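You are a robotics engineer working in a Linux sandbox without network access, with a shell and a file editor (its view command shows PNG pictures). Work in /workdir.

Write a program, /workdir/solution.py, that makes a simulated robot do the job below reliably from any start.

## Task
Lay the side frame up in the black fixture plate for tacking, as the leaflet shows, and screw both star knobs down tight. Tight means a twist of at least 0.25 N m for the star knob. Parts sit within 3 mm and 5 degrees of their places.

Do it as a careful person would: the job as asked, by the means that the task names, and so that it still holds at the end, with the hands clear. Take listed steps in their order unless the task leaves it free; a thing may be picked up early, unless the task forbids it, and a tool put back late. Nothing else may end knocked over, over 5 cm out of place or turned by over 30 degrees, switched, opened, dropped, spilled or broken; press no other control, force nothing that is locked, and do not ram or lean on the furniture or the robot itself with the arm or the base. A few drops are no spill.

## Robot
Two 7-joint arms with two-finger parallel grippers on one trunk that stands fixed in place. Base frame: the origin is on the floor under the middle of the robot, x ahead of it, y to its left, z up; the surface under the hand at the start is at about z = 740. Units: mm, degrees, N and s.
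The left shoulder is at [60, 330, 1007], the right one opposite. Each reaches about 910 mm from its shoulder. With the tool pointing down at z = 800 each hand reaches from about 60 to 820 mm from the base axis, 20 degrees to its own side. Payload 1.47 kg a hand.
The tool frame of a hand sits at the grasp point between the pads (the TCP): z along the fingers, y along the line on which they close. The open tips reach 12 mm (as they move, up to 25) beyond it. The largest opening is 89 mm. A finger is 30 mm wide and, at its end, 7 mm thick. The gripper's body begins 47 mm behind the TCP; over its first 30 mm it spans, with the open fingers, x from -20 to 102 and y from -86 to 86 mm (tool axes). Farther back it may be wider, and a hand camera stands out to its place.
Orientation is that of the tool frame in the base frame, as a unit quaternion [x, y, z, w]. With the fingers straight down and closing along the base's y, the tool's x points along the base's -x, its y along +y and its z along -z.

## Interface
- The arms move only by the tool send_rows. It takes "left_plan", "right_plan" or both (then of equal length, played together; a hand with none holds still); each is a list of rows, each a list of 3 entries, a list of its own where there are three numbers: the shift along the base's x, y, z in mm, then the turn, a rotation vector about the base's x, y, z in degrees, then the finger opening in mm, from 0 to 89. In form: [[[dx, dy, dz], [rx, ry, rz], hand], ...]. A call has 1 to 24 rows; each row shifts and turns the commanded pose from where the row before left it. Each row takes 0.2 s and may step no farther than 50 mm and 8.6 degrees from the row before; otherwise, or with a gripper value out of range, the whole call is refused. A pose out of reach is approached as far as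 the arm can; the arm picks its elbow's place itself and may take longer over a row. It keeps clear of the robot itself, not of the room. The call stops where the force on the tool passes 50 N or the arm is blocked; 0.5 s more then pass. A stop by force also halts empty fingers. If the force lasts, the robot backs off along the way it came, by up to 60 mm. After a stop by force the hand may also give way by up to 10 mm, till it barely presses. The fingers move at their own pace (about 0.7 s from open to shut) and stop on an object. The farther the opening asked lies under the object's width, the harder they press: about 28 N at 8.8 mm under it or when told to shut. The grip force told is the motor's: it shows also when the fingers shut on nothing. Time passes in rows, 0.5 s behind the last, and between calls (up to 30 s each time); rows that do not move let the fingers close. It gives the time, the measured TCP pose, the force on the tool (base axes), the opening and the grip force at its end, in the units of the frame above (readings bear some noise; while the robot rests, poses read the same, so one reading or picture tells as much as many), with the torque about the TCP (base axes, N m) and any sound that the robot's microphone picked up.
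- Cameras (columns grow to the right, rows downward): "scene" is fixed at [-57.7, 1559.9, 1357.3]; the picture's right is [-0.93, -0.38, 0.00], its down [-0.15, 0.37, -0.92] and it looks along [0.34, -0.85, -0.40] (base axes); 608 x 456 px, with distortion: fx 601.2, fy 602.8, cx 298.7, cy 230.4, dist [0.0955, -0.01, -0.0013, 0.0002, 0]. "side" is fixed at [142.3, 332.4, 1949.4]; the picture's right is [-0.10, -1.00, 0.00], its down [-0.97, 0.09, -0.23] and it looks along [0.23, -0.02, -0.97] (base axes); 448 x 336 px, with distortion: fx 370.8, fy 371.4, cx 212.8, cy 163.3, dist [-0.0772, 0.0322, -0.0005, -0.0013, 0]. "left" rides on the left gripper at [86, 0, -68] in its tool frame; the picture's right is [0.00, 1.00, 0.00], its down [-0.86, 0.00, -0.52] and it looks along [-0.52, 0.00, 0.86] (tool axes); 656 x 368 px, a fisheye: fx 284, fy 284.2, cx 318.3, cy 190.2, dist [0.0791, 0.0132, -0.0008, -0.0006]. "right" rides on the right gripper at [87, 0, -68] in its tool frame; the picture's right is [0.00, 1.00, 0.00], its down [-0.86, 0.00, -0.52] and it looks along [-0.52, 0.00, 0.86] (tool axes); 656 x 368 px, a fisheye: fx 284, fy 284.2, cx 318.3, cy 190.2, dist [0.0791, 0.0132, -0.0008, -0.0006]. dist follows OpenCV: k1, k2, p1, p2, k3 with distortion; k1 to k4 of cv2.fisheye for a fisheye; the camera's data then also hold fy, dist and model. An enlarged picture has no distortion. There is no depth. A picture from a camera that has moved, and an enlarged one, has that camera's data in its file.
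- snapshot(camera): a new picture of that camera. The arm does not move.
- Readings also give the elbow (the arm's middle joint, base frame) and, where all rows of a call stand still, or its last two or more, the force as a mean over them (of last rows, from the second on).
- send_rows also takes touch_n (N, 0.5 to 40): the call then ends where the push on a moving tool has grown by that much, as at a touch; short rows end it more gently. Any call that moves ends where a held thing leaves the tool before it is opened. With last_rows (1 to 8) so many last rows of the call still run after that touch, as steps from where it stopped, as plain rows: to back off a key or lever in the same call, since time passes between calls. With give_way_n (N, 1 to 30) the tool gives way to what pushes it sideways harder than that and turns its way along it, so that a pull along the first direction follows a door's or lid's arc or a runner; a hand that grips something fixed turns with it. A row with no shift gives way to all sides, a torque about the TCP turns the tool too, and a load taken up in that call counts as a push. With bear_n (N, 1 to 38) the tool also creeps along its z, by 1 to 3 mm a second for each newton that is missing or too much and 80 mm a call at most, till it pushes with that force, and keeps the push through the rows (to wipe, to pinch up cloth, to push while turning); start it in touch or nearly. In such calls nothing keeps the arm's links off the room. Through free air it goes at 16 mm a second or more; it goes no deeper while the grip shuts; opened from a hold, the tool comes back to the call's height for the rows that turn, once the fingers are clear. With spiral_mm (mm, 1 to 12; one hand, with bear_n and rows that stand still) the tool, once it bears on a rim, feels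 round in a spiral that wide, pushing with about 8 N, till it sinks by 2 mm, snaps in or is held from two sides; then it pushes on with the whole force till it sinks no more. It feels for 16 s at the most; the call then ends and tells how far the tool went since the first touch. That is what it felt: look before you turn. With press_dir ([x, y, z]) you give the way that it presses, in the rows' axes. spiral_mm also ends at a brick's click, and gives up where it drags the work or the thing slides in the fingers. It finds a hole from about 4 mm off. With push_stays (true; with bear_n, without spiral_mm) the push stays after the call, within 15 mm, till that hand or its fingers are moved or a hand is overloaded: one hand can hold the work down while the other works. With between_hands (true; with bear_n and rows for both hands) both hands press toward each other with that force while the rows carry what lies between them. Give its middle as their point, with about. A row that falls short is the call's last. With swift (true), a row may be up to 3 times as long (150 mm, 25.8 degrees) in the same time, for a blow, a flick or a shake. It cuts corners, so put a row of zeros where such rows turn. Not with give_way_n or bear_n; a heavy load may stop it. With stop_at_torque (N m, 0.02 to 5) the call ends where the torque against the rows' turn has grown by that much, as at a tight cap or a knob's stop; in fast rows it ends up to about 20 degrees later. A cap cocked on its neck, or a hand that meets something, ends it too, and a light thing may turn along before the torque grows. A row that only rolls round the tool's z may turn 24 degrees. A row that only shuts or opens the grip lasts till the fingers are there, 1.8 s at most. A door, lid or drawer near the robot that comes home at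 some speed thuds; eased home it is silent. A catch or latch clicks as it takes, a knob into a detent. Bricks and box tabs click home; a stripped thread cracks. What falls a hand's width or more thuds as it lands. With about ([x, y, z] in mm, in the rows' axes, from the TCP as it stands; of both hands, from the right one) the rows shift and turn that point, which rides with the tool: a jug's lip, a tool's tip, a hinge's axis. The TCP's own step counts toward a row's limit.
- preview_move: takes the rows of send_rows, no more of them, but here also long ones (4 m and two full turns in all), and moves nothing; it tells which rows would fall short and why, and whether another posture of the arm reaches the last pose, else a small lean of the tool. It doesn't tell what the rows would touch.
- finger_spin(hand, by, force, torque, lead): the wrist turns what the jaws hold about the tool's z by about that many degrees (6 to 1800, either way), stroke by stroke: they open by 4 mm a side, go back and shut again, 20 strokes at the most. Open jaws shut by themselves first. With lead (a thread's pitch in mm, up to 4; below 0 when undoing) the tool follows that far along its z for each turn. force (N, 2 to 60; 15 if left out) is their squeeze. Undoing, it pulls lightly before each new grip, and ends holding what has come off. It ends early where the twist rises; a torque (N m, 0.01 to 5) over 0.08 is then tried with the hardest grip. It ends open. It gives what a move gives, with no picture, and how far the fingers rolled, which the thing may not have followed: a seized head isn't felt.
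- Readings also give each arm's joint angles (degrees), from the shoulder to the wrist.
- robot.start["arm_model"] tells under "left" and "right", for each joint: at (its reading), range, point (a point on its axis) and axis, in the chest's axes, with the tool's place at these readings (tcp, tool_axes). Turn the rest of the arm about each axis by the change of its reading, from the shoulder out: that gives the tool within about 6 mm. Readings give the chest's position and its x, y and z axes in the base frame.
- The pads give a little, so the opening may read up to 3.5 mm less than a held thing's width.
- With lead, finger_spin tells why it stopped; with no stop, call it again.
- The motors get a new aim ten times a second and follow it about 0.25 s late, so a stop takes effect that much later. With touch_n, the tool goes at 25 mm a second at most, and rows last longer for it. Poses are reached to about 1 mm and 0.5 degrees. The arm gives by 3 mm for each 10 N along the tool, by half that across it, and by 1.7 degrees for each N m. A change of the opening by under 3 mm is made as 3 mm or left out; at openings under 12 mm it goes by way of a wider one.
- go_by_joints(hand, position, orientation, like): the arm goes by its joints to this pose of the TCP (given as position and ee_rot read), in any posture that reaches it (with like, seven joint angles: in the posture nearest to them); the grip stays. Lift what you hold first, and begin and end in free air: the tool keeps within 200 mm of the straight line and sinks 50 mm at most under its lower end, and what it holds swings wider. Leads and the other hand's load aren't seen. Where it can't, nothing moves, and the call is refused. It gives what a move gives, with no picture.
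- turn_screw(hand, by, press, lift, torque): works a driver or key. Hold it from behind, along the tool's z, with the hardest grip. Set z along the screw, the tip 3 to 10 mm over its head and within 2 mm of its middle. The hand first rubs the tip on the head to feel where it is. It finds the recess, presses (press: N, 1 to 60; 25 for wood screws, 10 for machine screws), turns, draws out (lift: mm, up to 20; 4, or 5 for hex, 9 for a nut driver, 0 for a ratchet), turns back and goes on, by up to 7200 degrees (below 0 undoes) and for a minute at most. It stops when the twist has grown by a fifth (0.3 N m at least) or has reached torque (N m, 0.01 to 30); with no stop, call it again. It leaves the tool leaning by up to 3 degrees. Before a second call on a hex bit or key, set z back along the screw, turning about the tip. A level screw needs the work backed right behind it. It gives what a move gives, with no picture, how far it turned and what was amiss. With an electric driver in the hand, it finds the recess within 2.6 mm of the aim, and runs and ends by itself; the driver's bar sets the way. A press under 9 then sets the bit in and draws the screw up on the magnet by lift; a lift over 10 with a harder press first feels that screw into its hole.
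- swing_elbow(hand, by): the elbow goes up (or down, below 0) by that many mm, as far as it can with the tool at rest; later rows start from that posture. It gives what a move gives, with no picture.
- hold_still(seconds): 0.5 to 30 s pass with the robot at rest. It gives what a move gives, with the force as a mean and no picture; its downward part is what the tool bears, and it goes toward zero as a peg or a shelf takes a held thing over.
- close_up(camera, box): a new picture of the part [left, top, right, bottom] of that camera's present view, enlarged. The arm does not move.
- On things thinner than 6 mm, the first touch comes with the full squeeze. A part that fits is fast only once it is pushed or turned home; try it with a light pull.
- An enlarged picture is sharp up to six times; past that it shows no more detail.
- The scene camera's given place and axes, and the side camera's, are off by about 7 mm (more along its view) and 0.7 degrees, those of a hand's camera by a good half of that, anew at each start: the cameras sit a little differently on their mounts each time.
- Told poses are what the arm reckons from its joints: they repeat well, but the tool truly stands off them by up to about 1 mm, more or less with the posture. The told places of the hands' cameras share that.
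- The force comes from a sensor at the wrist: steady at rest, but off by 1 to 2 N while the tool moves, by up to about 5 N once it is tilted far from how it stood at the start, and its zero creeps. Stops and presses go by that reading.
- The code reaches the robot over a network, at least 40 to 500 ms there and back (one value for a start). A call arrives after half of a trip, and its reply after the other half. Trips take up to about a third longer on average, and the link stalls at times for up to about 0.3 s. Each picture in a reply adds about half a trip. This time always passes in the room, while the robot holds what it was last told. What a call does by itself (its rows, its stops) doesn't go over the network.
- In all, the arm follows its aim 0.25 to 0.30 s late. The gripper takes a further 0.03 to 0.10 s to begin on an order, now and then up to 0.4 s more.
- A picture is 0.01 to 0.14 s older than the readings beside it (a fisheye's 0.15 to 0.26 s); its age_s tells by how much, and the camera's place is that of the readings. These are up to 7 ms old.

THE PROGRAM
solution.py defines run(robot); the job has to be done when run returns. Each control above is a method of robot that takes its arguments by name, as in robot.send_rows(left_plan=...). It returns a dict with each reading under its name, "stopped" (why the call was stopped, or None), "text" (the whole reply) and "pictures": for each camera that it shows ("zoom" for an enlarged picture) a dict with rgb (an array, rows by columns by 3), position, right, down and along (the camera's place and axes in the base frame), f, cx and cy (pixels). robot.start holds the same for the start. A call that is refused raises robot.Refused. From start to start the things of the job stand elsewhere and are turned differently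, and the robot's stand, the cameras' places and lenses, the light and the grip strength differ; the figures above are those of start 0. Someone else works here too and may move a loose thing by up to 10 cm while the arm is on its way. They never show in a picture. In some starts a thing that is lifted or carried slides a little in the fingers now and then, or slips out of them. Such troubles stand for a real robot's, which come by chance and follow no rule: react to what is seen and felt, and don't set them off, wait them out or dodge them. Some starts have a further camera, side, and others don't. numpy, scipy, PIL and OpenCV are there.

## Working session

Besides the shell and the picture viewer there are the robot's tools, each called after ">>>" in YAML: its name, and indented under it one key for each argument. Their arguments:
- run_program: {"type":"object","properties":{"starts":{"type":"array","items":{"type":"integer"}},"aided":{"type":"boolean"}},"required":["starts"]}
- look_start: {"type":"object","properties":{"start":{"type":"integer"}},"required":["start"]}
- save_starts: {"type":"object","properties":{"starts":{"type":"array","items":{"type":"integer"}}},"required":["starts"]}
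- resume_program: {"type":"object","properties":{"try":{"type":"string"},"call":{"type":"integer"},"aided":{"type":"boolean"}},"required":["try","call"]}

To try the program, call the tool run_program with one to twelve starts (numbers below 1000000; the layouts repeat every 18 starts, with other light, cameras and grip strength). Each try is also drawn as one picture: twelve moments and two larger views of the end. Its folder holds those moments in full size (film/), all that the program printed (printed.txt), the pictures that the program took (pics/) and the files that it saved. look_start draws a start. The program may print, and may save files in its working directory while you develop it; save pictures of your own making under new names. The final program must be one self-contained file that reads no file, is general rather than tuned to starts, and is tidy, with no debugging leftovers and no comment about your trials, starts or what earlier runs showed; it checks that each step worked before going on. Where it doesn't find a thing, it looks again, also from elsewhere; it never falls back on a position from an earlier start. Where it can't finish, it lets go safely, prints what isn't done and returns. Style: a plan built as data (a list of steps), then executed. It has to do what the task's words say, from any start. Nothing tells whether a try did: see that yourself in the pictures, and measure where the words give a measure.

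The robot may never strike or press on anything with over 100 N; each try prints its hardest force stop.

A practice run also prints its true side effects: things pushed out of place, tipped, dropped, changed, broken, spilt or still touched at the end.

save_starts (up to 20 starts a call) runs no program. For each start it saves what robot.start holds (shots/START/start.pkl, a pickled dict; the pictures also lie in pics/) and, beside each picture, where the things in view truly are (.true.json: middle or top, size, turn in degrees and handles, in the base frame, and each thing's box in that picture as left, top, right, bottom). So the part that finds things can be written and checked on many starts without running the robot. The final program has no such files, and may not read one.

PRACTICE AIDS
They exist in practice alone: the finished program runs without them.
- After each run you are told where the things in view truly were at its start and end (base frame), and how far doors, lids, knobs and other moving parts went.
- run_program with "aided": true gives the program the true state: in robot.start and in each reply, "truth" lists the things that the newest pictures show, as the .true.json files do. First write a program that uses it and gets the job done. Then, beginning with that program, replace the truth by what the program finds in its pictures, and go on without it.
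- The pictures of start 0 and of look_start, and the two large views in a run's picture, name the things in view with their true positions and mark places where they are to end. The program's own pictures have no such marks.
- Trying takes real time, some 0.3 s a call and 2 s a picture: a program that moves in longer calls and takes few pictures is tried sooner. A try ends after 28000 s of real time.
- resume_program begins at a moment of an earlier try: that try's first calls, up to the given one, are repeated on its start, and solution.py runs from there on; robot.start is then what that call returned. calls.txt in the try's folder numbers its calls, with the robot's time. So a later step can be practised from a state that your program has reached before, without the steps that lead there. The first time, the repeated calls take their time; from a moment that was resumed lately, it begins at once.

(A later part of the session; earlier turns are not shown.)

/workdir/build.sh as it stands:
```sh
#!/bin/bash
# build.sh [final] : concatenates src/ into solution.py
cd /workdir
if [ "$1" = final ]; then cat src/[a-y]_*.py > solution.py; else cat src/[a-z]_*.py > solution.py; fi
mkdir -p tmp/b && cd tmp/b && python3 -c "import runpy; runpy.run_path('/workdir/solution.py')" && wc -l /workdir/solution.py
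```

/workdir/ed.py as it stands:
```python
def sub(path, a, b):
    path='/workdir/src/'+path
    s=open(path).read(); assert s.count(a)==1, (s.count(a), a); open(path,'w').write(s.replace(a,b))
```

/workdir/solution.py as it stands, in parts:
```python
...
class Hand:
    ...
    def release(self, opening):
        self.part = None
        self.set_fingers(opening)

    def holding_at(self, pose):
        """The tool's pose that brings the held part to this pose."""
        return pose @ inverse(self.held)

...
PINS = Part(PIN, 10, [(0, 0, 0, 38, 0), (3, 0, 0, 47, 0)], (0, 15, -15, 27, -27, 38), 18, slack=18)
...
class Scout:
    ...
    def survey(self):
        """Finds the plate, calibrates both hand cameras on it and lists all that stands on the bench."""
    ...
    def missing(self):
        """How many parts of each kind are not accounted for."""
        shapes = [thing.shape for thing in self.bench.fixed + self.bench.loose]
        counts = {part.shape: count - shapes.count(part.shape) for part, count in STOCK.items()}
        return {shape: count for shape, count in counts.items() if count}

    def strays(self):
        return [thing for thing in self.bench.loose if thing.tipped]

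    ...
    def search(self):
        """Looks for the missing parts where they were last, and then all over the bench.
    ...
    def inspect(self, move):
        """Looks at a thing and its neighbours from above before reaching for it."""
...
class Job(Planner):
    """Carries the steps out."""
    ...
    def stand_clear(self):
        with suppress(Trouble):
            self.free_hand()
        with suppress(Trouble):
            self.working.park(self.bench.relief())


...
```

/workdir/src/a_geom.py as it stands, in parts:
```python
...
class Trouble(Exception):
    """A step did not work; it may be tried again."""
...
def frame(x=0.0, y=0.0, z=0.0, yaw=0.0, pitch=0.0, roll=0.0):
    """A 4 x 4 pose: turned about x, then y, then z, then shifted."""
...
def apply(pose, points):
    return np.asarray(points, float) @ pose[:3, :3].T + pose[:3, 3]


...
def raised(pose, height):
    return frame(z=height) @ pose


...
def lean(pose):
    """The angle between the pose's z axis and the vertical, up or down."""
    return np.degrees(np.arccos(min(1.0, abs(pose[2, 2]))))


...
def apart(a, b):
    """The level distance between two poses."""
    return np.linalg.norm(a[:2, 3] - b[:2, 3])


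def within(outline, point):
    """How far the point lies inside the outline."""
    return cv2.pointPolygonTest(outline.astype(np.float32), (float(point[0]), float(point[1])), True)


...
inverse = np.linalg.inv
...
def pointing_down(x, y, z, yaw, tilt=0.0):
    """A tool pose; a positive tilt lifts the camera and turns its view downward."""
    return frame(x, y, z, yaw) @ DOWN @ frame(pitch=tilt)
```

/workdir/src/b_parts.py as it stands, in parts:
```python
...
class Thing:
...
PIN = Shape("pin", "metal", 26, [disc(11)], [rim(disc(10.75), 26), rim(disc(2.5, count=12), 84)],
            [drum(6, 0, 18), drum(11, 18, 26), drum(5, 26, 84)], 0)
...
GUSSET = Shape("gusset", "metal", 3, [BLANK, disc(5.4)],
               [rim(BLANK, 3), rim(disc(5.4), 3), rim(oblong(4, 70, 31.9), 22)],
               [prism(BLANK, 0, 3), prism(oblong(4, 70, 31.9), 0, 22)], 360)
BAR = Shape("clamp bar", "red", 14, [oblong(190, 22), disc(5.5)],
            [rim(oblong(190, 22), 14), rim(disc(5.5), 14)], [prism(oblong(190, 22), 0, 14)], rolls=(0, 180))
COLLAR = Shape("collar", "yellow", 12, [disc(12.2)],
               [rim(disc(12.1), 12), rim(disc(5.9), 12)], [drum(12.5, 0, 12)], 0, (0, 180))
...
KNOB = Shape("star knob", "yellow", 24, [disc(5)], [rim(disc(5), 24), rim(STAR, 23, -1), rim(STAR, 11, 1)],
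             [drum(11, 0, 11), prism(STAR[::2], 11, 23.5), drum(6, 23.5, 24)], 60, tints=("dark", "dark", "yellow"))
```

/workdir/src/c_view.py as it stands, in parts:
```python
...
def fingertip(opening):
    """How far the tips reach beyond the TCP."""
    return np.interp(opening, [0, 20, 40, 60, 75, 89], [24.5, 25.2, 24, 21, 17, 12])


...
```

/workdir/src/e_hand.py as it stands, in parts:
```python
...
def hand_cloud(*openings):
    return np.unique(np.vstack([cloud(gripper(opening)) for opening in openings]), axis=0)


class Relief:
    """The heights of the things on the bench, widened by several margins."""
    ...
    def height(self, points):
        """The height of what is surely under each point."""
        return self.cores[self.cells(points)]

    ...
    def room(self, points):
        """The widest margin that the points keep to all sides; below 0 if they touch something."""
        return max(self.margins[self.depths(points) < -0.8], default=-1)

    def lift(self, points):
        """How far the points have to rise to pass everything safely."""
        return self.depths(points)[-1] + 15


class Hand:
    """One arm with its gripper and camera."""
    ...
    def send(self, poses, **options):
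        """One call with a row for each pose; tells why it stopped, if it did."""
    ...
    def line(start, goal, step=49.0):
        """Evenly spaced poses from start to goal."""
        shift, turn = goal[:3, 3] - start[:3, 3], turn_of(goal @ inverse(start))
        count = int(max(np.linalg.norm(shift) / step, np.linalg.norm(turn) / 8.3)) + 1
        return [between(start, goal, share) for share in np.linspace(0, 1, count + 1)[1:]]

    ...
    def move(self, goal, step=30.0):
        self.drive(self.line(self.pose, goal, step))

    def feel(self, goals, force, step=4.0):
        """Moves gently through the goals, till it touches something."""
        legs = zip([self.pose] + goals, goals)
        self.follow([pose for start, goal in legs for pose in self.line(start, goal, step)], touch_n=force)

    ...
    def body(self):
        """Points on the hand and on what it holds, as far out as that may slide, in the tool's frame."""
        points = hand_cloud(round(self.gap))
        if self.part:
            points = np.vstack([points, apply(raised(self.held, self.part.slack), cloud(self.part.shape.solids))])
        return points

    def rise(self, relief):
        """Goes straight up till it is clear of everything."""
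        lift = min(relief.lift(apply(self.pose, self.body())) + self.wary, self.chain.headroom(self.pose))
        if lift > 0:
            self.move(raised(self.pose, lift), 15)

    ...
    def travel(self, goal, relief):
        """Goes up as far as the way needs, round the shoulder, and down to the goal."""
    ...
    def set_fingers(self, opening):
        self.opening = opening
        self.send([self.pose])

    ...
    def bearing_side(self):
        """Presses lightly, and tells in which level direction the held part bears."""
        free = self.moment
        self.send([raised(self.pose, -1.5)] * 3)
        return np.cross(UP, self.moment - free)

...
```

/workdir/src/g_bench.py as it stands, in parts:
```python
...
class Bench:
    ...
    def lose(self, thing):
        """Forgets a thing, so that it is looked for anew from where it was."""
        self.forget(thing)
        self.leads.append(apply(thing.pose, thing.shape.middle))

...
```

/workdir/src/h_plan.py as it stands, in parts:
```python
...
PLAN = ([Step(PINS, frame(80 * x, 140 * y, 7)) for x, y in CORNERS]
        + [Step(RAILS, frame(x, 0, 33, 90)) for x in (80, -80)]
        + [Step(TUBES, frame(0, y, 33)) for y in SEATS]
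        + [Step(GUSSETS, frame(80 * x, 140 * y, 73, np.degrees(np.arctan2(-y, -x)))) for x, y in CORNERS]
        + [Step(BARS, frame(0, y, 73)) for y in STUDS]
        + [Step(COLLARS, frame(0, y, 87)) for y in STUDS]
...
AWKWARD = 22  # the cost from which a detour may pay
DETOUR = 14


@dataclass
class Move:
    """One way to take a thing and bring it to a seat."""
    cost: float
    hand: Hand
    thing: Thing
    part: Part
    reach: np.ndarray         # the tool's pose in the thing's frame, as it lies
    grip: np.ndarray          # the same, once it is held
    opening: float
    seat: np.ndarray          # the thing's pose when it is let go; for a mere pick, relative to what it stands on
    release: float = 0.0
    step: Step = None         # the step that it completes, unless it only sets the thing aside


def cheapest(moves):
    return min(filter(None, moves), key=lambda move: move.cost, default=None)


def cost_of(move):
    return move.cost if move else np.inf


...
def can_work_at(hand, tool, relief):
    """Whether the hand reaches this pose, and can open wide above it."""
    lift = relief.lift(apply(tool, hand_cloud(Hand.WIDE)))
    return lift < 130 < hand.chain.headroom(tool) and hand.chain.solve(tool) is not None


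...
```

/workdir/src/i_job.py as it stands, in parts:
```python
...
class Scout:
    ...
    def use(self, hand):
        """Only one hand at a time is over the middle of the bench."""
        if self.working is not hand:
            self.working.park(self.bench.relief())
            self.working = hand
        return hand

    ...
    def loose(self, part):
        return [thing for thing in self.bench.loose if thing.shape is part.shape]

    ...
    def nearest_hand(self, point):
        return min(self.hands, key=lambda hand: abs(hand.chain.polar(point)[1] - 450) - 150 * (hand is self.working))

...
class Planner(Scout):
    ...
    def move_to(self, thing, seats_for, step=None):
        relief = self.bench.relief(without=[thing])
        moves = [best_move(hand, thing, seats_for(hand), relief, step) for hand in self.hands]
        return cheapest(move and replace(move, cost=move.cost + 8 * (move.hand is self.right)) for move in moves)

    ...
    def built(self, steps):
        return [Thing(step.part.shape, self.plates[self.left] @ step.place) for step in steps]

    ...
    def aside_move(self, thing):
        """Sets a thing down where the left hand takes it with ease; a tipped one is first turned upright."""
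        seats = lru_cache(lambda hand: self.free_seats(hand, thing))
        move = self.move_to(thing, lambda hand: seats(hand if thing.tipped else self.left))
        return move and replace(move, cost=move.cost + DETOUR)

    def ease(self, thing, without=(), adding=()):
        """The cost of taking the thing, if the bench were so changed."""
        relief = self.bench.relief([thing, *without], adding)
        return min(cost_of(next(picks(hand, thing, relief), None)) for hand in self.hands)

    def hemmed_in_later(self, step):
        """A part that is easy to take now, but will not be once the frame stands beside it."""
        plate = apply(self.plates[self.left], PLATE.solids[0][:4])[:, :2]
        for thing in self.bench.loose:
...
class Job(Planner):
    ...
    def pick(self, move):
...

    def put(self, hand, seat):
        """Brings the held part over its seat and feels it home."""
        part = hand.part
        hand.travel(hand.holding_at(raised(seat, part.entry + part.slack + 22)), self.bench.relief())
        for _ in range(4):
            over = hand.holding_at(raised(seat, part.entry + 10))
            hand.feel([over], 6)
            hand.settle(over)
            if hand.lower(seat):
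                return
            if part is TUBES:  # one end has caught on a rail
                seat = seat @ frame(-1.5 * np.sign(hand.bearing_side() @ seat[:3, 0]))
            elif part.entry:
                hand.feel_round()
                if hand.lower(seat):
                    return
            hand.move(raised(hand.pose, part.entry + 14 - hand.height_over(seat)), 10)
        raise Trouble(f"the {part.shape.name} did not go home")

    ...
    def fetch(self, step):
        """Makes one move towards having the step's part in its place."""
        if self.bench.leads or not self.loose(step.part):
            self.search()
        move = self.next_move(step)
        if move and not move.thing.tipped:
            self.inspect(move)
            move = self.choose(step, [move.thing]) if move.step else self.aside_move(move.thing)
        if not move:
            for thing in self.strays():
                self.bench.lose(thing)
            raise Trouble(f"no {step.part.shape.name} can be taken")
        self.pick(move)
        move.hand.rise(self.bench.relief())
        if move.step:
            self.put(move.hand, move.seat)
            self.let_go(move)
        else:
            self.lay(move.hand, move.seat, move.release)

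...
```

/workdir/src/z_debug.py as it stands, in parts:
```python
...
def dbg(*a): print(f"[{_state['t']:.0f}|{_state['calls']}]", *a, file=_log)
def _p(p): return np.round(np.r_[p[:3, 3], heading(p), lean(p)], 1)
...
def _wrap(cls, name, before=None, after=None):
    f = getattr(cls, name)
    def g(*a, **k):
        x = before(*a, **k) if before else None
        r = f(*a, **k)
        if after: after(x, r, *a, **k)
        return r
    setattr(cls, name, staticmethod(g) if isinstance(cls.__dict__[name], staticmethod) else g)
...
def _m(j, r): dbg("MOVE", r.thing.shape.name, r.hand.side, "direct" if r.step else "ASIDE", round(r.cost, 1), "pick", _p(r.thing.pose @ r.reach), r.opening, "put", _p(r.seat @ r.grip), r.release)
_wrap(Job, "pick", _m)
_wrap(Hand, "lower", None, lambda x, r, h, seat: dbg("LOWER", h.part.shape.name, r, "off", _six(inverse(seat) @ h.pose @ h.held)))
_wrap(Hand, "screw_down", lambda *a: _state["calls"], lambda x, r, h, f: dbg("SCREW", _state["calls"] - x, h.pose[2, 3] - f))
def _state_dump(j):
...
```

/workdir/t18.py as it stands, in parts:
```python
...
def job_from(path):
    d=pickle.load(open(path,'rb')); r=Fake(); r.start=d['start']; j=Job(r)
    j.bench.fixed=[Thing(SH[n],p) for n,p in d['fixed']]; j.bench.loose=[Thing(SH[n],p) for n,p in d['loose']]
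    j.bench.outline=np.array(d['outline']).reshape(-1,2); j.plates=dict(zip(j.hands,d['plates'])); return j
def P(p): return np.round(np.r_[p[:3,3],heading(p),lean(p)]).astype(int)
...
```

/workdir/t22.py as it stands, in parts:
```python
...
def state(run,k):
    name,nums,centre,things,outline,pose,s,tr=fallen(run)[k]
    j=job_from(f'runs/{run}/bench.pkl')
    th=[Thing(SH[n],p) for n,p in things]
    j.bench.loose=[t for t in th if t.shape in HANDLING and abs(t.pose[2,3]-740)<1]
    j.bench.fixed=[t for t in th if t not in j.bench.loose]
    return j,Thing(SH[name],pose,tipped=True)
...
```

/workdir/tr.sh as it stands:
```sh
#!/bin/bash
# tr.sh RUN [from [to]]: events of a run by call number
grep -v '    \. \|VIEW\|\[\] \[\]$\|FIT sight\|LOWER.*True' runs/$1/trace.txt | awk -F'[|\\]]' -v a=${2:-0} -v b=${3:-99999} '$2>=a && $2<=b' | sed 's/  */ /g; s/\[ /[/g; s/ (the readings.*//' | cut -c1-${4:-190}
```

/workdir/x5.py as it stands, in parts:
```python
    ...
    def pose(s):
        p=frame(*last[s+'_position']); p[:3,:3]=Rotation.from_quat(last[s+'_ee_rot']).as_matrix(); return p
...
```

```bash
cd /workdir; for r in 49 50 52 36 42 38; do echo "== $r"; grep -h "OFFSET\|BEARS\|LOWER cross\|LOWER.*False" runs/020_start$r/trace.txt | sed 's/  */ /g' | cut -c1-100; done
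```

```text
== 49
[433|215] OFFSET -2.1999995274098616
[449|221] LOWER cross tube True off [-0.85 -0.03 0.32 0.11 0.34 0.31]
[478|239] OFFSET -2.1999995274098616
[490|243] LOWER cross tube True off [-0.25 -0.21 0.88 -0.14 0.17 -0.25]
[519|264] OFFSET 2.1999995274098616
[531|268] LOWER cross tube True off [-0.28 0.11 0.1 -0.11 0.11 -0.04]
== 50
[338|169] LOWER rail False off [ 0.19 0.21 13.7 0.08 0.08 0.05]
[427|211] OFFSET -2.1999958741168006
[441|215] LOWER cross tube True off [-0.33 0.66 -0.01 -0. -0.11 0. ]
[468|234] OFFSET 2.1999958741168006
[477|239] LOWER cross tube False off [-0.26 0.46 41.17 0.04 -0.07 0.23]
[478|240] BEARS [ 0.12 -0.06 0. ]
[483|245] LOWER cross tube False off [-1.32 -0.44 40.37 0.15 0.4 0.22]
[485|246] BEARS [ 0.02 -0.01 0. ]
[495|251] LOWER cross tube True off [-1.21 0.49 2.22 0.14 0.52 0.1 ]
[526|270] OFFSET -2.199998602141759
[542|277] LOWER cross tube True off [-0.85 -0.7 5.6 -0.23 -0.11 0.29]
== 52
[243|113] LOWER pin False off [-1.11 0.7 15.12 -0.01 -0.16 0.14]
[402|188] LOWER rail False off [ 0.96 -1.01 18.59 0. -0.16 -0.09]
[446|209] OFFSET 2.1999982489825034
[457|216] LOWER cross tube False off [ 0.19 -0.48 35.64 -0.11 0.46 -0.04]
[459|217] BEARS [ 0.11 -0.12 0. ]
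[467|221] LOWER cross tube True off [-0.07 0.42 -0.64 -0.11 -0.11 0.07]
[500|241] OFFSET -2.1999982489825034
[516|248] LOWER cross tube True off [-0.26 0.15 -0.03 -0.04 -0.07 -0.27]
[546|263] OFFSET -2.1999997953302723
[558|267] LOWER cross tube True off [-0.62 1.07 0.2 0.11 0. 0.25]
== 36
[435|203] OFFSET -2.1999999802892063
[455|211] LOWER cross tube True off [ 0.15 -0.47 0.91 -0.34 0.23 0.24]
[489|232] OFFSET -2.1999999802892063
[504|239] LOWER cross tube True off [-0.58 -1.11 0.27 0.17 -0.07 0.57]
[536|258] OFFSET 2.1999999802892063
[547|265] LOWER cross tube False off [ 0.46 -0. 40.66 0. 0. -0.22]
[548|266] BEARS [ 0.02 0.07 -0. ]
[555|273] LOWER cross tube False off [-0.04 -0.2 39.47 0. 0. -0.22]
[557|274] BEARS [ 0.07 0.06 -0. ]
[570|282] LOWER cross tube True off [-1.44 -0.19 2.97 -0. 0. 0.35]
[866|429] LOWER collar False off [ 0.11 -0.36 20.64 0.13 0.1 0.18]
[968|477] LOWER collar False off [ 0.99 -0.57 19.88 -0.11 0.02 -0. ]
== 42
[418|202] OFFSET 2.1999994203016575
[430|207] LOWER cross tube False off [-0.26 0.3 35.81 0.11 -0. -0.04]
[432|208] BEARS [ 0.08 -0.07 0. ]
[441|212] LOWER cross tube True off [-0.39 -0.87 -0.98 -0.34 -0.34 -0.04]
[468|229] OFFSET -2.1999994203016575
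[481|236] LOWER cross tube False off [ 0.49 0.42 33.72 0.11 -0.34 0.07]
[483|237] BEARS [-0.01 0. 0. ]
[493|241] LOWER cross tube True off [ 0.12 -0.1 1.44 -0. -0.11 -0.04]
[524|262] OFFSET 2.1999994203016575
[533|268] LOWER cross tube False off [ 0.83 0. 40.59 0. 0.34 0.19]
[535|269] BEARS [ 0.14 0. -0. ]
[540|273] LOWER cross tube False off [ 0.22 -0.19 39.09 -0.11 0.23 0.07]
[541|274] BEARS [ 0.01 -0.03 0. ]
[553|279] LOWER cross tube True off [ 0.26 -0.39 3.71 -0.23 -0.34 -0.5 ]
== 38
[434|205] OFFSET -2.1999998975972432
[449|210] LOWER cross tube True off [-0.34 0.26 0.01 0.11 0.11 -0.21]
[478|226] OFFSET 2.1999998975972432
[492|234] LOWER cross tube False off [-0.72 0.01 37.45 -0.23 0.23 0.36]
[493|235] BEARS [ 0.01 -0.01 0. ]
[498|239] LOWER cross tube False off [ 0.57 0.37 33.88 0.46 -0.23 -0.21]
[500|240] BEARS [-0.01 0.02 0. ]
[506|245] LOWER cross tube False off [-0.33 0.14 35.53 -0.11 0.46 0.36]
[508|246] BEARS [ 0.09 0.05 -0. ]
[514|252] LOWER cross tube False off [ 0.04 -0.07 33.86 0.11 0.23 0.36]
[516|253] BEARS [ 0.07 0.07 -0. ]
[556|270] OFFSET 2.1999998975972432
[566|275] LOWER cross tube False off [ 0.52 -0.14 35.44 0.34 0.11 0.02]
[568|276] BEARS [ 0.09 -0.04 0. ]
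[577|280] LOWER cross tube True off [-0.68 0.58 -0.36 0.11 0.11 0.02]
[609|299] OFFSET 2.1999998975972432
[619|304] LOWER cross tube False off [ 0.4 -0.75 39.11 -0.34 -0.23 -0.21]
[621|305] BEARS [-0.03 0. 0. ]
[625|309] LOWER cross tube False off [-0.42 -0.15 39.63 0.23 0.23 -0.1 ]
[627|310] BEARS [ 0.14 0.04 -0. ]
[638|315] LOWER cross tube True off [ 0.88 -0.61 2.91 0. -0.34 0.02]
[984|483] LOWER collar False off [-0.89 0.35 20.71 -0.01 0.11 -0.16]
```

```bash
cd /workdir && ./tr.sh 020_start42 280 400 | head -70
```

```text
[559|284] STEP gusset (80, 140)
[563|286] FIT refit GUSSET view 47 d [-0.76 0.66 0. 0. 0. 0.1 ] sup [0.7 1. ]
[563|286] MOVE gusset left direct 6.0 pick [388.3 507.3 770.1 -118.8 0. ] 15 put [512.6 367.3 843.1 -45. 0. ] 15
[566|288] FIT refit GUSSET view 48 d [1.31 -0.34 0. 0. 0. -0.4 ] sup [0.52 1. ]
[595|303] STEP gusset (80, -140)
[605|308] FIT refit GUSSET view 50 d [0.03 1.3 0. 0. 0. -0.09] sup [0.7 1. ]
[605|308] MOVE gusset left direct 3.0 pick [587.1 498.3 770.1 132.8 0. ] 15 put [512.7 132.4 843.1 -135. 0. ] 15
[608|310] FIT refit GUSSET view 51 d [-0.04 -0.13 0. 0. 0. 0.31] sup [0.65 1. ]
[620|318] TROUBLE the gusset slipped out of the fingers
[620|318] DRIVE the gusset slipped out of the fingers goal [586.6 498.2 816.6 133. 0.3] n 4 [-17.71 26.12 0. 108.24 -0.03 45.32 -64.72]
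[639|327] FIND gusset [(566.0, 479.0, 43.0)] [0.7, 0.15, 0.1, 0.07, 0.07, 0.03]
[650|330] FIT refit GUSSET view 55 d [0.03 -0.2 0. 0. 0. 0.04] sup [0.68 1. ]
[650|330] MOVE gusset left direct 4.2 pick [589.2 500.2 770.1 -47.4 0. ] 15 put [512.7 132.4 843.1 45. 0. ] 15
[652|332] FIT refit GUSSET view 56 d [-0.11 0.45 0. 0. 0. -0.03] sup [0.78 1. ]
[688|347] STEP gusset (-80, 140)
[697|350] FIT refit GUSSET view 58 d [-0.05 1.34 0. 0. 0. -0.05] sup [0.73 1. ]
[697|350] MOVE gusset left direct 9.9 pick [258.9 500.9 770.1 -78.4 0. ] 15 put [387.1 356.6 843.1 45. 0. ] 15
[699|352] FIT refit GUSSET view 59 d [-0.03 -0.47 0. 0. 0. 0.16] sup [0.53 1. ]
[719|360] TROUBLE the gusset slipped out of the fingers
[719|360] DRIVE the gusset slipped out of the fingers goal [387. 356.5 883.2 45. 0. ] n 48 [-4.64 -20.94 0. 152.56 -0. 48.38 -139.6 ]
[740|370] FIND gusset [(298.0, 375.0, 2.0)] [0.6, 0.2, 0.13, 0.12, 0.12, 0.09]
[752|374] FIT refit GUSSET view 63 d [1.1 -1.09 0. 0. 0. 0.14] sup [0.76 1. ]
[752|374] MOVE gusset left direct 12.6 pick [280.5 250.4 772.4 -175.4 10. ] 15 put [396.5 366. 845.4 45. 10. ] 15
[755|376] FIT refit GUSSET view 64 d [-0.16 -0.21 0. 0. 0. 0.06] sup [0.72 1. ]
[789|393] STEP gusset (-80, -140)
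[789|393] TROUBLE no gusset can be taken
[789|393] TROUBLE no gusset can be taken
[789|393] TROUBLE no gusset can be taken
[789|393] TROUBLE no gusset can be taken
[789|393] TROUBLE no gusset can be taken
[789|393] TROUBLE no gusset can be taken
[789|393] TROUBLE no gusset can be taken
[789|393] TROUBLE no gusset can be taken
[789|393] TROUBLE no gusset can be taken
[789|393] TROUBLE no gusset can be taken
[789|393] TROUBLE no gusset can be taken
[789|393] TROUBLE no gusset can be taken
[789|393] TROUBLE no gusset can be taken
[789|393] TROUBLE no gusset can be taken
[789|393] TROUBLE too many tries at the gusset (-80, -140)
```

```bash
cd /workdir && ./tr.sh 020_start36 440 480 | head -20; grep -h "SCREW" runs/020_start*/trace.txt | tr '\n' ' '; echo; grep -h "STRUCK\|SHORT\|SOUND" runs/020_start*/trace.txt | sed 's/  */ /g' | cut -c1-150 | head -20
```

```text
[894|440] FIT refit COLLAR view 67 d [1.93 -0.19 0. 0. 0. 0. ] sup [0.85 1. ]
[894|440] MOVE collar left direct 6.3 pick [287.6 373.8 769.6 -30. 10. ] 36 put [456.9 236.1 856.6 -45. 10. ] 36
[899|442] FIT refit COLLAR view 68 d [0.69 0.3 0. 0. 0. 0. ] sup [0.83 1. ]
[908|448] TROUBLE the fingers did not shut on the collar
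[927|459] FIND collar [(253.0, 431.0, -0.0)] [0.9]
[942|464] FIT refit COLLAR view 72 d [0.23 0.22 0. 0. 0. 0. ] sup [0.73 1. ]
[942|464] MOVE collar left direct 8.0 pick [254.2 432.2 769.6 -135. 10. ] 36 put [457.4 237.3 856.6 180. 10. ] 36
[948|466] FIT refit COLLAR view 73 d [-0.63 0.2 0. 0. 0. 0. ] sup [0.77 1. ]
[968|477] FIT measure_slide COLLAR view 74 d [0. 0. 4.81 0. -0. -0. ] sup [0.7 0.83]
[968|477] LOWER collar False off [0.99 -0.57 19.88 -0.11 0.02 -0. ]
[1107|548] SCREW 43 0.4980000000000473 [1264|631] SCREW 60 -0.8020000000000209 [1191|583] SCREW 48 -0.7019999999999982 [1396|682] SCREW 52 -2.40199999999993 [994|526] SCREW 44 0.4980000000000473 [1132|601] SCREW 51 -2.201999999999998 [970|520] SCREW 38 2.197999999999979 [1090|586] SCREW 43 1.9980000000000473 [1066|519] SCREW 46 0.19799999999997908 [1194|588] SCREW 44 1.3980000000000246 
[1151|572] SHORT [456.4 235.6 875. 59.7 0.2] 12 " [-23.2, -362.9, 1291.0]\nleft joints allow a turn about the tool's z of: [70.0, -280.0]\nchest posit
[1156|575] SHORT [456.3 240.3 874.9 -60.4 0. ] 11 "]\nright_elbow: [-23.2, -362.9, 1291.0]\nleft joints allow a turn about the tool's z of: [310.0, -4
[1219|606] SHORT [456.5 240.2 868.7 -60.7 0.5] 11 "]\nright_elbow: [-23.2, -362.9, 1291.0]\nleft joints allow a turn about the tool's z of: [310.0, -4
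[1236|615] SHORT [454.5 237.5 867.6 -61.2 0.5] 11 "]\nright_elbow: [-23.2, -362.9, 1291.0]\nleft joints allow a turn about the tool's z of: [300.0, -4
[1252|624] SHORT [454. 236.1 866.7 -61.3 0.6] 11 "]\nright_elbow: [-23.2, -362.9, 1291.0]\nleft joints allow a turn about the tool's z of: [300.0, -40
[641|317] SHORT [458.3 110.6 850.5 -0. 0.5] 4 "]\nright_elbow: [-25.9, -362.0, 1290.0]\nleft joints allow a turn about the tool's z of: [30.0, -330.0]
[1387|676] SHORT [457.2 188.1 864.9 -58.6 0.5] 14 "]\nright_elbow: [-45.1, -391.1, 1278.9]\nleft joints allow a turn about the tool's z of: [310.0, -3
[622|324] SHORT [ 612.5 -17.6 840.9 -134.9 0.4] 4 "bow: [-18.0, -357.1, 1293.1]\nleft joints allow a turn about the tool's z of: [270.0, -120.0]\nches
[625|326] SHORT [ 612.5 -17.3 875.2 -135. 0.6] 3 "ight_elbow: [-18.0, -357.1, 1293.1]\nleft joints allow a turn about the tool's z of: [270.0, -110.0]
```

```bash
cd /workdir && cat > tmp/e1.py <<'EOF'
import sys; sys.path.insert(0,'/workdir')
from ed import sub
sub('e_hand.py','self.send([raised(self.pose, -1.5)] * 3)','self.send([raised(self.pose, -3)] * 3)')
sub('h_plan.py','''DETOUR = 14
''','''DETOUR = 14
DRAG = 60
''')
sub('h_plan.py','''    thing: Thing
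    part: Part
    reach:''','''    thing: Thing
    part: Part                # None if the thing is not gripped, but dragged
    reach:''')
s=open('/workdir/src/h_plan.py').read()
s+='''

def drags(hand, thing, relief):
    """Ways to slide the thing off with the shut fingertips on top of it, the shortest first."""
    body, (x, y, _) = apply(thing.pose, thing.shape.points), apply(thing.pose, thing.shape.middle)
    z = Relief([thing], relief.outline).height(np.array([x, y]))
    tools = [pointing_down(x, y, z, yaw, tilt) @ frame(z=-fingertip(0))
             for tilt, yaw in product((0, 15, -15), range(0, 360, 20))]
    tools = [tool for tool in tools if relief.room(apply(tool, hand_cloud(0))) > 0 and can_work_at(hand, tool, relief)]
    for length, way in product((30, 55, 90, 140), range(0, 360, 15)):
        shifts = [frame(*along * frame(yaw=way)[:2, 0]) for along in range(5, length + 1, 5)]
        seat = shifts[-1] @ thing.pose
        if within(relief.outline, seat[:3, 3]) > 50 and all(
                np.all(relief.height(apply(shift, body)) < body[:, 2] + 3) for shift in shifts):
            for tool in tools:
                if can_work_at(hand, shifts[-1] @ tool, relief) and all(
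                        relief.room(apply(shift @ tool, hand_cloud(0))) > 0 for shift in shifts):
                    reach = inverse(thing.pose) @ tool
                    yield Move(DRAG, hand, thing, None, reach, reach, 0, seat)
                    break
'''
open('/workdir/src/h_plan.py','w').write(s)
sub('i_job.py','''        move = self.move_to(thing, lambda hand: seats(hand if thing.tipped else self.left))
        return move and replace(move, cost=move.cost + DETOUR)
''','''        move = self.move_to(thing, lambda hand: seats(hand if thing.tipped else self.left))
        return cost_of(move) > DRAG and self.drag_move(thing) or move and replace(move, cost=move.cost + DETOUR)

    def drag_move(self, thing):
        """Slides a thing that the fingers cannot get round to where they can; a standing pin would topple."""
        if thing.shape is PIN and lean(thing.pose) < 30:
            return None
        moves = drags(self.nearest_hand(thing.pose[:3, 3]), thing, self.bench.relief(without=[thing]))
        return next((move for move in moves
                     if self.ease(replace(thing, pose=move.seat), [thing]) < AWKWARD + DETOUR * thing.tipped), None)
''')
sub('i_job.py','''    def put(self, hand, seat):''','''    def drag(self, move):
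        """Slides the thing under the fingertips; where it has ended is then looked up anew."""
        hand, start, relief = self.use(move.hand), move.thing.pose @ move.reach, self.bench.relief()
        hand.travel(raised(start, max(30, relief.lift(apply(start, hand_cloud(Hand.WIDE, 0))))), relief)
        hand.set_fingers(0)
        hand.feel([raised(start, -15)], 3)
        self.bench.lose(move.thing)
        goal = move.seat @ inverse(move.thing.pose) @ hand.pose
        hand.send(hand.line(hand.pose, goal, 6), bear_n=6, press_dir=[0, 0, -1])
        hand.rise(self.bench.relief(adding=[move.thing, replace(move.thing, pose=move.seat)]))

    def put(self, hand, seat):''')
sub('i_job.py','''            raise Trouble(f"no {step.part.shape.name} can be taken")
        self.pick(move)
''','''            raise Trouble(f"no {step.part.shape.name} can be taken")
        if not move.part:
            self.drag(move)
            return
        self.pick(move)
''')
sub('z_debug.py','''_wrap(Job, "pick", _m)
''','''_wrap(Job, "pick", _m)
_wrap(Job, "drag", lambda j, r: dbg("DRAG", r.thing.shape.name, r.hand.side, _p(r.thing.pose), "to", _p(r.seat), "tool", _p(r.thing.pose @ r.reach)))
''')
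EOF
python3 tmp/e1.py && ./build.sh && sed -n 1,25p t18.py
```

```text
1928 /workdir/solution.py
# offline planner: plays the plan on a surveyed bench with ideal moves, checks routes
exec(open('/workdir/dev.py').read())
SH={s.name:s for s in list(globals().values()) if isinstance(s,Shape)}
class Fake:
    class Refused(Exception): pass
def job_from(path):
    d=pickle.load(open(path,'rb')); r=Fake(); r.start=d['start']; j=Job(r)
    j.bench.fixed=[Thing(SH[n],p) for n,p in d['fixed']]; j.bench.loose=[Thing(SH[n],p) for n,p in d['loose']]
    j.bench.outline=np.array(d['outline']).reshape(-1,2); j.plates=dict(zip(j.hands,d['plates'])); return j
def P(p): return np.round(np.r_[p[:3,3],heading(p),lean(p)]).astype(int)
def send(h,poses,**o):
    for a,b in zip([h.pose]+poses,poses):
        assert np.linalg.norm(a[:3,3]-b[:3,3])<50 and np.linalg.norm(turn_of(b@inverse(a)))<8.6
    h.force=0; h.pose=poses[-1]; q=h.chain.solve(h.pose); h.gap=h.opening if not h.part else h.gap
    h.joints=q if q is not None else np.r_[h.joints[:6],h.chain.roll_for(h.pose)]; h.joints[2]=0
    return ''
Hand.send=send
Hand.look=lambda h:(h.set_fingers(89) if not h.part else None)
def shut(h,part): h.gap=part.width; h.opening=0
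Hand.shut_on=shut; Hand.screw_down=lambda h,f:None
Hand.lower=lambda h,seat:(setattr(h,'pose',h.holding_at(seat)),True)[1]
Scout.refit=lambda *a:None; Bench.strike_off=lambda *a:False
def sight(j,hand,shape,seat):
    hand.look_at(apply(seat,[0,0,shape.level]),190+0.55*shape.radius,j.bench.relief(),heading(hand.pose),20); return seat
Scout.sight=sight
```

```bash
cd /workdir && cat > t30.py <<'EOF'
__n3=__name__; __name__='x'
exec(open('/workdir/t22.py').read())
def show(j,t):
    t0=time.time(); m=j.aside_move(t)
    print(t.shape.name,P(t.pose),'->',m and (m.hand.side,m.part and 'grip',round(m.cost),P(m.seat),'tool',P(t.pose@m.reach)),f'{time.time()-t0:.1f}s')
j=job_from('runs/020_start42/bench.pkl')
j.bench.loose=[t for t in j.bench.loose if t.shape in (BAR,COLLAR,KNOB)]
j.bench.fixed+=j.built(PLAN[:12])
t=Thing(GUSSET,frame(298,375,740,2)); j.bench.loose.append(t); show(j,t)
for y in (250,180):
    t.pose=frame(298,y,740,2); show(j,t)
for k in (0,5,6):
    j,t=state('019_start16',k); j.bench.loose.append(t); print(apply(t.pose,PIN.middle),t.pose[:3,2]); show(j,t)
EOF
python3 t30.py
```

```text
gusset [298 375 740   2   0] -> None 1.3s
gusset [298 250 740   2   0] -> ('right', None, 60, array([259, 289, 740,   2,   0]), 'tool', array([301, 250, 768,   0,   0])) 4.0s
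gusset [298 180 740   2   0] -> ('right', None, 60, array([259, 219, 740,   2,   0]), 'tool', array([301, 180, 768,   0,   0])) 3.7s
[592.18 -31.98 783.32] [-0.06 -0.08  0.99]
pin [595 -28 742 159   6] -> ('left', 'grip', 25, array([ 375, -100,  740,   30,    0]), 'tool', array([591, -34, 809,  54,   6])) 20.2s
[592.12  -5.13 752.98] [ 0.16  0.99 -0.01]
pin [585 -47 754  79  89] -> None 13.1s
[593.5   -4.85 752.68] [ 0.11  0.99 -0.02]
pin [ 589  -47  754 -102   89] -> None 9.0s
```

```bash
cd /workdir && cat > tmp/e1.py <<'EOF'
import sys; sys.path.insert(0,'/workdir')
from ed import sub
sub('i_job.py','''        moves = drags(self.nearest_hand(thing.pose[:3, 3]), thing, self.bench.relief(without=[thing]))
''','''        moves = (move for hand in self.hands for move in drags(hand, thing, self.bench.relief(without=[thing])))
''')
EOF
python3 tmp/e1.py; cat >> t30.py <<'EOF'
print([(x.shape.name,P(x.pose)) for x in j.bench.fixed+j.bench.loose if apart(x.pose,t.pose)<260])
rel=j.bench.relief(without=[t])
for h in j.hands:
    ms=list(drags(h,t,rel)); print(h.side,len(ms))
    for m in ms[:12]: print(P(m.seat),P(t.pose@m.reach),j.ease(replace(t,pose=m.seat),[t]))
body=apply(t.pose,PIN.points); print((rel.height(body)-body[:,2]).max())
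print(j.ease(replace(t,pose=frame(-150,-250)@t.pose),[t]))
EOF
python3 t30.py
```

```text
gusset [298 375 740   2   0] -> None 1.3s
gusset [298 250 740   2   0] -> ('right', None, 60, array([259, 289, 740,   2,   0]), 'tool', array([301, 250, 768,   0,   0])) 3.8s
gusset [298 180 740   2   0] -> ('right', None, 60, array([259, 219, 740,   2,   0]), 'tool', array([301, 180, 768,   0,   0])) 5.8s
[592.18 -31.98 783.32] [-0.06 -0.08  0.99]
pin [595 -28 742 159   6] -> ('left', 'grip', 25, array([ 375, -100,  740,   30,    0]), 'tool', array([591, -34, 809,  54,   6])) 20.7s
[592.12  -5.13 752.98] [ 0.16  0.99 -0.01]
pin [585 -47 754  79  89] -> None 23.4s
[593.5   -4.85 752.68] [ 0.11  0.99 -0.02]
pin [ 589  -47  754 -102   89] -> None 14.7s
[('fixture plate', array([455, 150, 740,   0,   0])), ('leaflet', array([602, 117, 740,   2,   0])), ('pin rack', array([ 529, -177,  740,  -90,    0])), ('pin', array([535,  10, 747, 150,   0])), ('clamp bar', array([ 419, -180,  740,   90,    0])), ('clamp bar', array([ 473, -157,  740,   90,    0])), ('pin', array([ 589,  -47,  754, -102,   89]))]
left 3
[ 589  -77  754 -102   89] [594  -5 783   0   0] 91.07830926484452
[ 589 -102  754 -102   89] [594  -5 783   0   0] 88.84670142807923
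[ 589 -137  754 -102   89] [594  -5 783   0   0] 62.351949965392464
right 3
[ 589  -77  754 -102   89] [594  -5 783   0   0] 91.07830926484452
[ 589 -102  754 -102   89] [594  -5 783   0   0] 88.84670142807923
[ 589 -137  754 -102   89] [594  -5 783   0   0] 62.351949965392464
-2.2401100521088892
73.23880167185433
```

```bash
cd /workdir && cat > tmp/e1.py <<'EOF'
import sys; sys.path.insert(0,'/workdir')
from ed import sub
sub('i_job.py','''        moves = (move for hand in self.hands for move in drags(hand, thing, self.bench.relief(without=[thing])))
        return next((move for move in moves
                     if self.ease(replace(thing, pose=move.seat), [thing]) < AWKWARD + DETOUR * thing.tipped), None)
''','''        moves = (move for hand in self.hands for move in drags(hand, thing, self.bench.relief(without=[thing])))
        move = cheapest(replace(move, cost=move.cost + self.ease(replace(thing, pose=move.seat), [thing]))
                        for move in islice(moves, 30))
        return move if cost_of(move) < np.inf else None
''')
sub('h_plan.py','''yield Move(DRAG, hand,''','''yield Move(DRAG + length / 10, hand,''')
sub('h_plan.py','DRAG = 60','DRAG = 120')
EOF
python3 tmp/e1.py; python3 - <<'EOF'
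s=open('/workdir/t30.py').read()
s=s[:s.index("print([(x.shape")]
s=s.replace("for y in (250,180):","for y in (375,250):").replace("(0,5,6)","(6,)").replace("t.pose=frame(298,y,740,2); show(j,t)","t.pose=frame(298,y,740,2); show(j,t); print([(h.side,len(list(drags(h,t,j.bench.relief([t]))))) for h in j.hands], j.bench.outline.min(0))")
open('/workdir/t30.py','w').write(s)
EOF
python3 t30.py
```

```text
gusset [298 375 740   2   0] -> None 1.5s
gusset [298 375 740   2   0] -> None 1.5s
[('left', 0), ('right', 0)] [ 184. -460.]
gusset [298 250 740   2   0] -> ('right', None, 126, array([245, 264, 740,   2,   0]), 'tool', array([301, 250, 768,   0,   0])) 6.1s
[('left', 0), ('right', 33)] [ 184. -460.]
[593.5   -4.85 752.68] [ 0.11  0.99 -0.02]
pin [ 589  -47  754 -102   89] -> ('left', None, 191, array([ 589, -137,  754, -102,   89]), 'tool', array([594,  -5, 783,   0,   0])) 16.1s
```

```bash
cd /workdir && cat > t31.py <<'EOF'
__n3=__name__; __name__='x'
exec(open('/workdir/t22.py').read())
j=job_from('runs/020_start42/bench.pkl')
j.bench.loose=[t for t in j.bench.loose if t.shape in (BAR,COLLAR,KNOB)]
j.bench.fixed+=j.built(PLAN[:12])
t=Thing(GUSSET,frame(298,375,740,2)); rel=j.bench.relief(); h=j.left
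print([(x.shape.name,P(x.pose)) for x in j.bench.loose if apart(x.pose,t.pose)<260], h.chain.shoulder, h.chain.limits.T)
for tilt in (0,15,-15,30,-30):
    print(tilt,[(yaw,rel.room(apply(tool,hand_cloud(0)))) for yaw in range(0,360,20) for tool in [pointing_down(301,375,743,yaw,tilt)@frame(z=-24.5)] if can_work_at(h,tool,rel)])
EOF
python3 t31.py | sed 's/np.float64//g'
```

```text
[('collar', array([239, 158, 740,   0,   0])), ('collar', array([486, 520, 740,   0,   0])), ('star knob', array([229, 389, 740,   4,   0]))] [  60.2  330.  1007. ] [[-165. -111. -165.   30. -115.   10. -158.]
 [ 165.  113.  165.  172.  115.  128.  158.]]
0 []
15 [(60, -1), (80, -1), (100, -1), (280, -1), (300, -1), (320, -1)]
-15 [(100, -1), (120, -1), (140, -1), (160, -1), (180, -1), (200, -1), (220, -1), (240, -1), (260, -1), (280, -1)]
30 [(80, -1), (100, -1), (120, -1), (260, -1), (280, -1), (300, -1)]
-30 [(80, -1), (100, -1), (120, -1), (140, -1), (160, -1), (180, -1), (200, -1), (220, -1), (240, -1), (260, -1), (280, -1), (300, -1)]
```

```bash
cd /workdir && cat > tmp/e1.py <<'EOF'
import sys; sys.path.insert(0,'/workdir')
from ed import sub
sub('h_plan.py','''    tools = [pointing_down(x, y, z, yaw, tilt) @ frame(z=-fingertip(0))
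             for tilt, yaw in product((0, 15, -15), range(0, 360, 20))]''','''    tools = [pointing_down(x, y, z, yaw, tilt) @ frame(15 * np.sign(tilt), 0, -fingertip(0))
             for tilt, yaw in product((0, 15, -15, 30, -30), range(0, 360, 20))]''')
EOF
python3 tmp/e1.py; python3 t30.py
```

```text
gusset [298 375 740   2   0] -> ('left', None, 128, array([270, 423, 740,   2,   0]), 'tool', array([301, 374, 772, 100,  30])) 5.6s
gusset [298 375 740   2   0] -> ('left', None, 128, array([270, 423, 740,   2,   0]), 'tool', array([301, 374, 772, 100,  30])) 5.5s
[('left', 27), ('right', 30)] [ 184. -460.]
gusset [298 250 740   2   0] -> ('left', None, 126, array([245, 264, 740,   2,   0]), 'tool', array([ 301,  251,  772, -100,   30])) 6.5s
[('left', 32), ('right', 35)] [ 184. -460.]
[593.5   -4.85 752.68] [ 0.11  0.99 -0.02]
pin [ 589  -47  754 -102   89] -> ('left', None, 191, array([ 589, -137,  754, -102,   89]), 'tool', array([594,  -5, 783,   0,   0])) 16.5s
```

```bash
cd /workdir && cat > tmp/test_drag.py <<'EOF'

def _test(robot):
    job = Job(robot); job.survey()
    def do(thing, tilt):
        hand = job.nearest_hand(thing.pose[:3, 3]); rel = job.bench.relief(without=[thing])
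        moves = [m for m in islice(drags(hand, thing, rel), 60) if m.cost > DRAG + 5]
        m = moves[len(moves) // 3]
        if tilt:
            for yaw in range(0, 360, 20):
                top = apply(thing.pose @ m.reach, [0, 0, fingertip(0)])
                tool = pointing_down(*top, yaw, tilt) @ frame(15, 0, -fingertip(0))
                if all(can_work_at(hand, s @ tool, rel) and rel.room(apply(s @ tool, hand_cloud(0))) > 0 for s in (np.eye(4), m.seat @ inverse(thing.pose))):
                    m = replace(m, reach=inverse(thing.pose) @ tool); break
        job.drag(m); job.search()
        dbg("RESULT", _p(m.seat), _p(job.bench.loose[-1].pose), job.missing())
    for shape, k, tilt in ((GUSSET, 0, 0), (GUSSET, 1, 30), (COLLAR, 0, 0), (BAR, 0, 0), (KNOB, 0, 0)):
        try: do([t for t in job.bench.loose if t.shape is shape][k], tilt)
        except (Trouble, IndexError) as e: dbg("FAILED", e)
    pin = job.loose(PINS)[0]
    move = job.aside_move(pin); job.inspect(move); move = job.aside_move(pin); job.pick(move); h = move.hand
    h.rise(job.bench.relief()); h.travel(h.holding_at(raised(move.seat, 25) @ frame(pitch=20)), job.bench.relief()); h.release(40)
    job.bench.leads.append(h.pose[:3, 3]); h.rise(job.bench.relief()); job.search()
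    for _ in range(2): do(job.strays()[0], 0)
    job.stand_clear()
_run = _test
EOF
./build.sh && cat tmp/test_drag.py >> solution.py
```

```text
1929 /workdir/solution.py
```

>>> run_program:
  starts: [49,50]
  aided: true

```text
start 49: the program ran to its end; ended at 362 s after 174 calls; force stops 0; side effects: none; picture: runs/021_start49/film.png
truly, at the start (base frame, mm): locating pin middle [523.0, 80.0, 782.0], turned -74.0 degrees; corner gusset middle [333.0, 574.0, 751.0], turned -10.0 degrees; locating pin middle [694.0, -58.0, 782.0], turned 56.0 degrees; corner gusset middle [498.0, 526.0, 751.0], turned 7.0 degrees; locating pin middle [522.0, -67.0, 782.0], turned 57.0 degrees; corner gusset middle [740.0, 497.0, 751.0], turned -72.0 degrees; locating pin middle [793.0, -76.0, 782.0], turned -111.0 degrees; corner gusset middle [365.0, 221.0, 751.0], turned -47.0 degrees; short cross tube middle [404.0, 38.0, 760.0], turned 11.0 degrees; short cross tube middle [392.0, -44.0, 760.0], turned -3.0 degrees; short cross tube middle [393.0, -123.0, 760.0], turned 8.0 degrees; drilled rail middle [529.0, 670.0, 760.0], turned -2.0 degrees; clamp bar middle [455.0, -209.0, 747.0], turned -4.0 degrees; thrust collar middle [365.0, 426.0, 746.0], turned -86.0 degrees; drilled rail middle [471.0, 760.0, 760.0], turned -7.0 degrees; clamp bar middle [581.0, -30.0, 747.0], turned -90.0 degrees
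truly, at the end (base frame, mm): locating pin middle [523.0, 80.0, 782.0], turned -74.0 degrees; corner gusset middle [333.0, 574.0, 751.0], turned -10.0 degrees; locating pin middle [694.0, -58.0, 782.0], turned 56.0 degrees; corner gusset middle [471.0, 575.0, 751.0], turned 7.0 degrees; locating pin middle [453.0, -91.0, 749.0], turned 164.0 degrees; corner gusset middle [740.0, 497.0, 751.0], turned -72.0 degrees; locating pin middle [793.0, -76.0, 782.0], turned -111.0 degrees; corner gusset middle [318.0, 249.0, 751.0], turned -47.0 degrees; short cross tube middle [404.0, 38.0, 760.0], turned 11.0 degrees; short cross tube middle [391.0, -44.0, 760.0], turned -3.0 degrees; short cross tube middle [393.0, -123.0, 760.0], turned 8.0 degrees; drilled rail middle [529.0, 670.0, 760.0], turned -2.0 degrees; clamp bar middle [525.0, -255.0, 747.0], turned 0.0 degrees; thrust collar middle [352.0, 479.0, 746.0], turned -86.0 degrees; drilled rail middle [471.0, 760.0, 760.0], turned -7.0 degrees; clamp bar middle [581.0, -30.0, 747.0], turned -90.0 degrees
CRASH Traceback (most recent call last):
  File "solution.py", line 1927, in run
    try: _run(_Spy(robot))
         ~~~~^^^^^^^^^^^^^
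  File "solution.py", line 1952, in _test
    for _ in range(2): do(job.strays()[0], 0)
                       ~~^^^^^^^^^^^^^^^^^^^^
  File "solution.py", line 1936, in do
    m = moves[len(moves) // 3]
        ~~~~~^^^^^^^^^^^^^^^^^
IndexError: list index out of range

start 50: the program ran to its end; ended at 494 s after 236 calls; force stops 0; side effects: none; picture: runs/021_start50/film.png
truly, at the start (base frame, mm): locating pin middle [683.0, 130.0, 782.0], turned -82.0 degrees; corner gusset middle [384.0, 347.0, 751.0], turned -93.0 degrees; locating pin middle [533.0, -349.0, 782.0], turned -30.0 degrees; corner gusset middle [509.0, 351.0, 751.0], turned 124.0 degrees; locating pin middle [684.0, -215.0, 782.0], turned -120.0 degrees; corner gusset middle [644.0, 359.0, 751.0], turned 106.0 degrees; locating pin middle [786.0, -266.0, 782.0], turned -53.0 degrees; corner gusset middle [356.0, 93.0, 751.0], turned -24.0 degrees; short cross tube middle [392.0, -136.0, 760.0], turned 9.0 degrees; short cross tube middle [395.0, -439.0, 760.0], turned -6.0 degrees; short cross tube middle [436.0, -331.0, 760.0], turned -69.0 degrees; drilled rail middle [491.0, 466.0, 760.0], turned -3.0 degrees; clamp bar middle [514.0, -217.0, 747.0], turned -86.0 degrees; thrust collar middle [369.0, 270.0, 746.0], turned 68.0 degrees; drilled rail middle [681.0, 574.0, 760.0], turned 13.0 degrees; clamp bar middle [579.0, -225.0, 747.0], turned -87.0 degrees
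truly, at the end (base frame, mm): locating pin middle [683.0, 130.0, 782.0], turned -82.0 degrees; corner gusset middle [384.0, 402.0, 751.0], turned -93.0 degrees; locating pin middle [348.0, -226.0, 749.0], turned 108.0 degrees; corner gusset middle [509.0, 351.0, 751.0], turned 124.0 degrees; locating pin middle [684.0, -215.0, 782.0], turned -120.0 degrees; corner gusset middle [644.0, 359.0, 751.0], turned 106.0 degrees; locating pin middle [786.0, -266.0, 782.0], turned -53.0 degrees; corner gusset middle [330.0, 48.0, 751.0], turned -24.0 degrees; short cross tube middle [392.0, -136.0, 760.0], turned 9.0 degrees; short cross tube middle [395.0, -439.0, 760.0], turned -6.0 degrees; short cross tube middle [436.0, -331.0, 760.0], turned -69.0 degrees; drilled rail middle [491.0, 466.0, 760.0], turned -3.0 degrees; clamp bar middle [514.0, -217.0, 747.0], turned -86.0 degrees; thrust collar middle [384.0, 322.0, 746.0], turned 68.0 degrees; drilled rail middle [681.0, 574.0, 760.0], turned 13.0 degrees; clamp bar middle [581.0, -279.0, 747.0], turned -88.0 degrees
```

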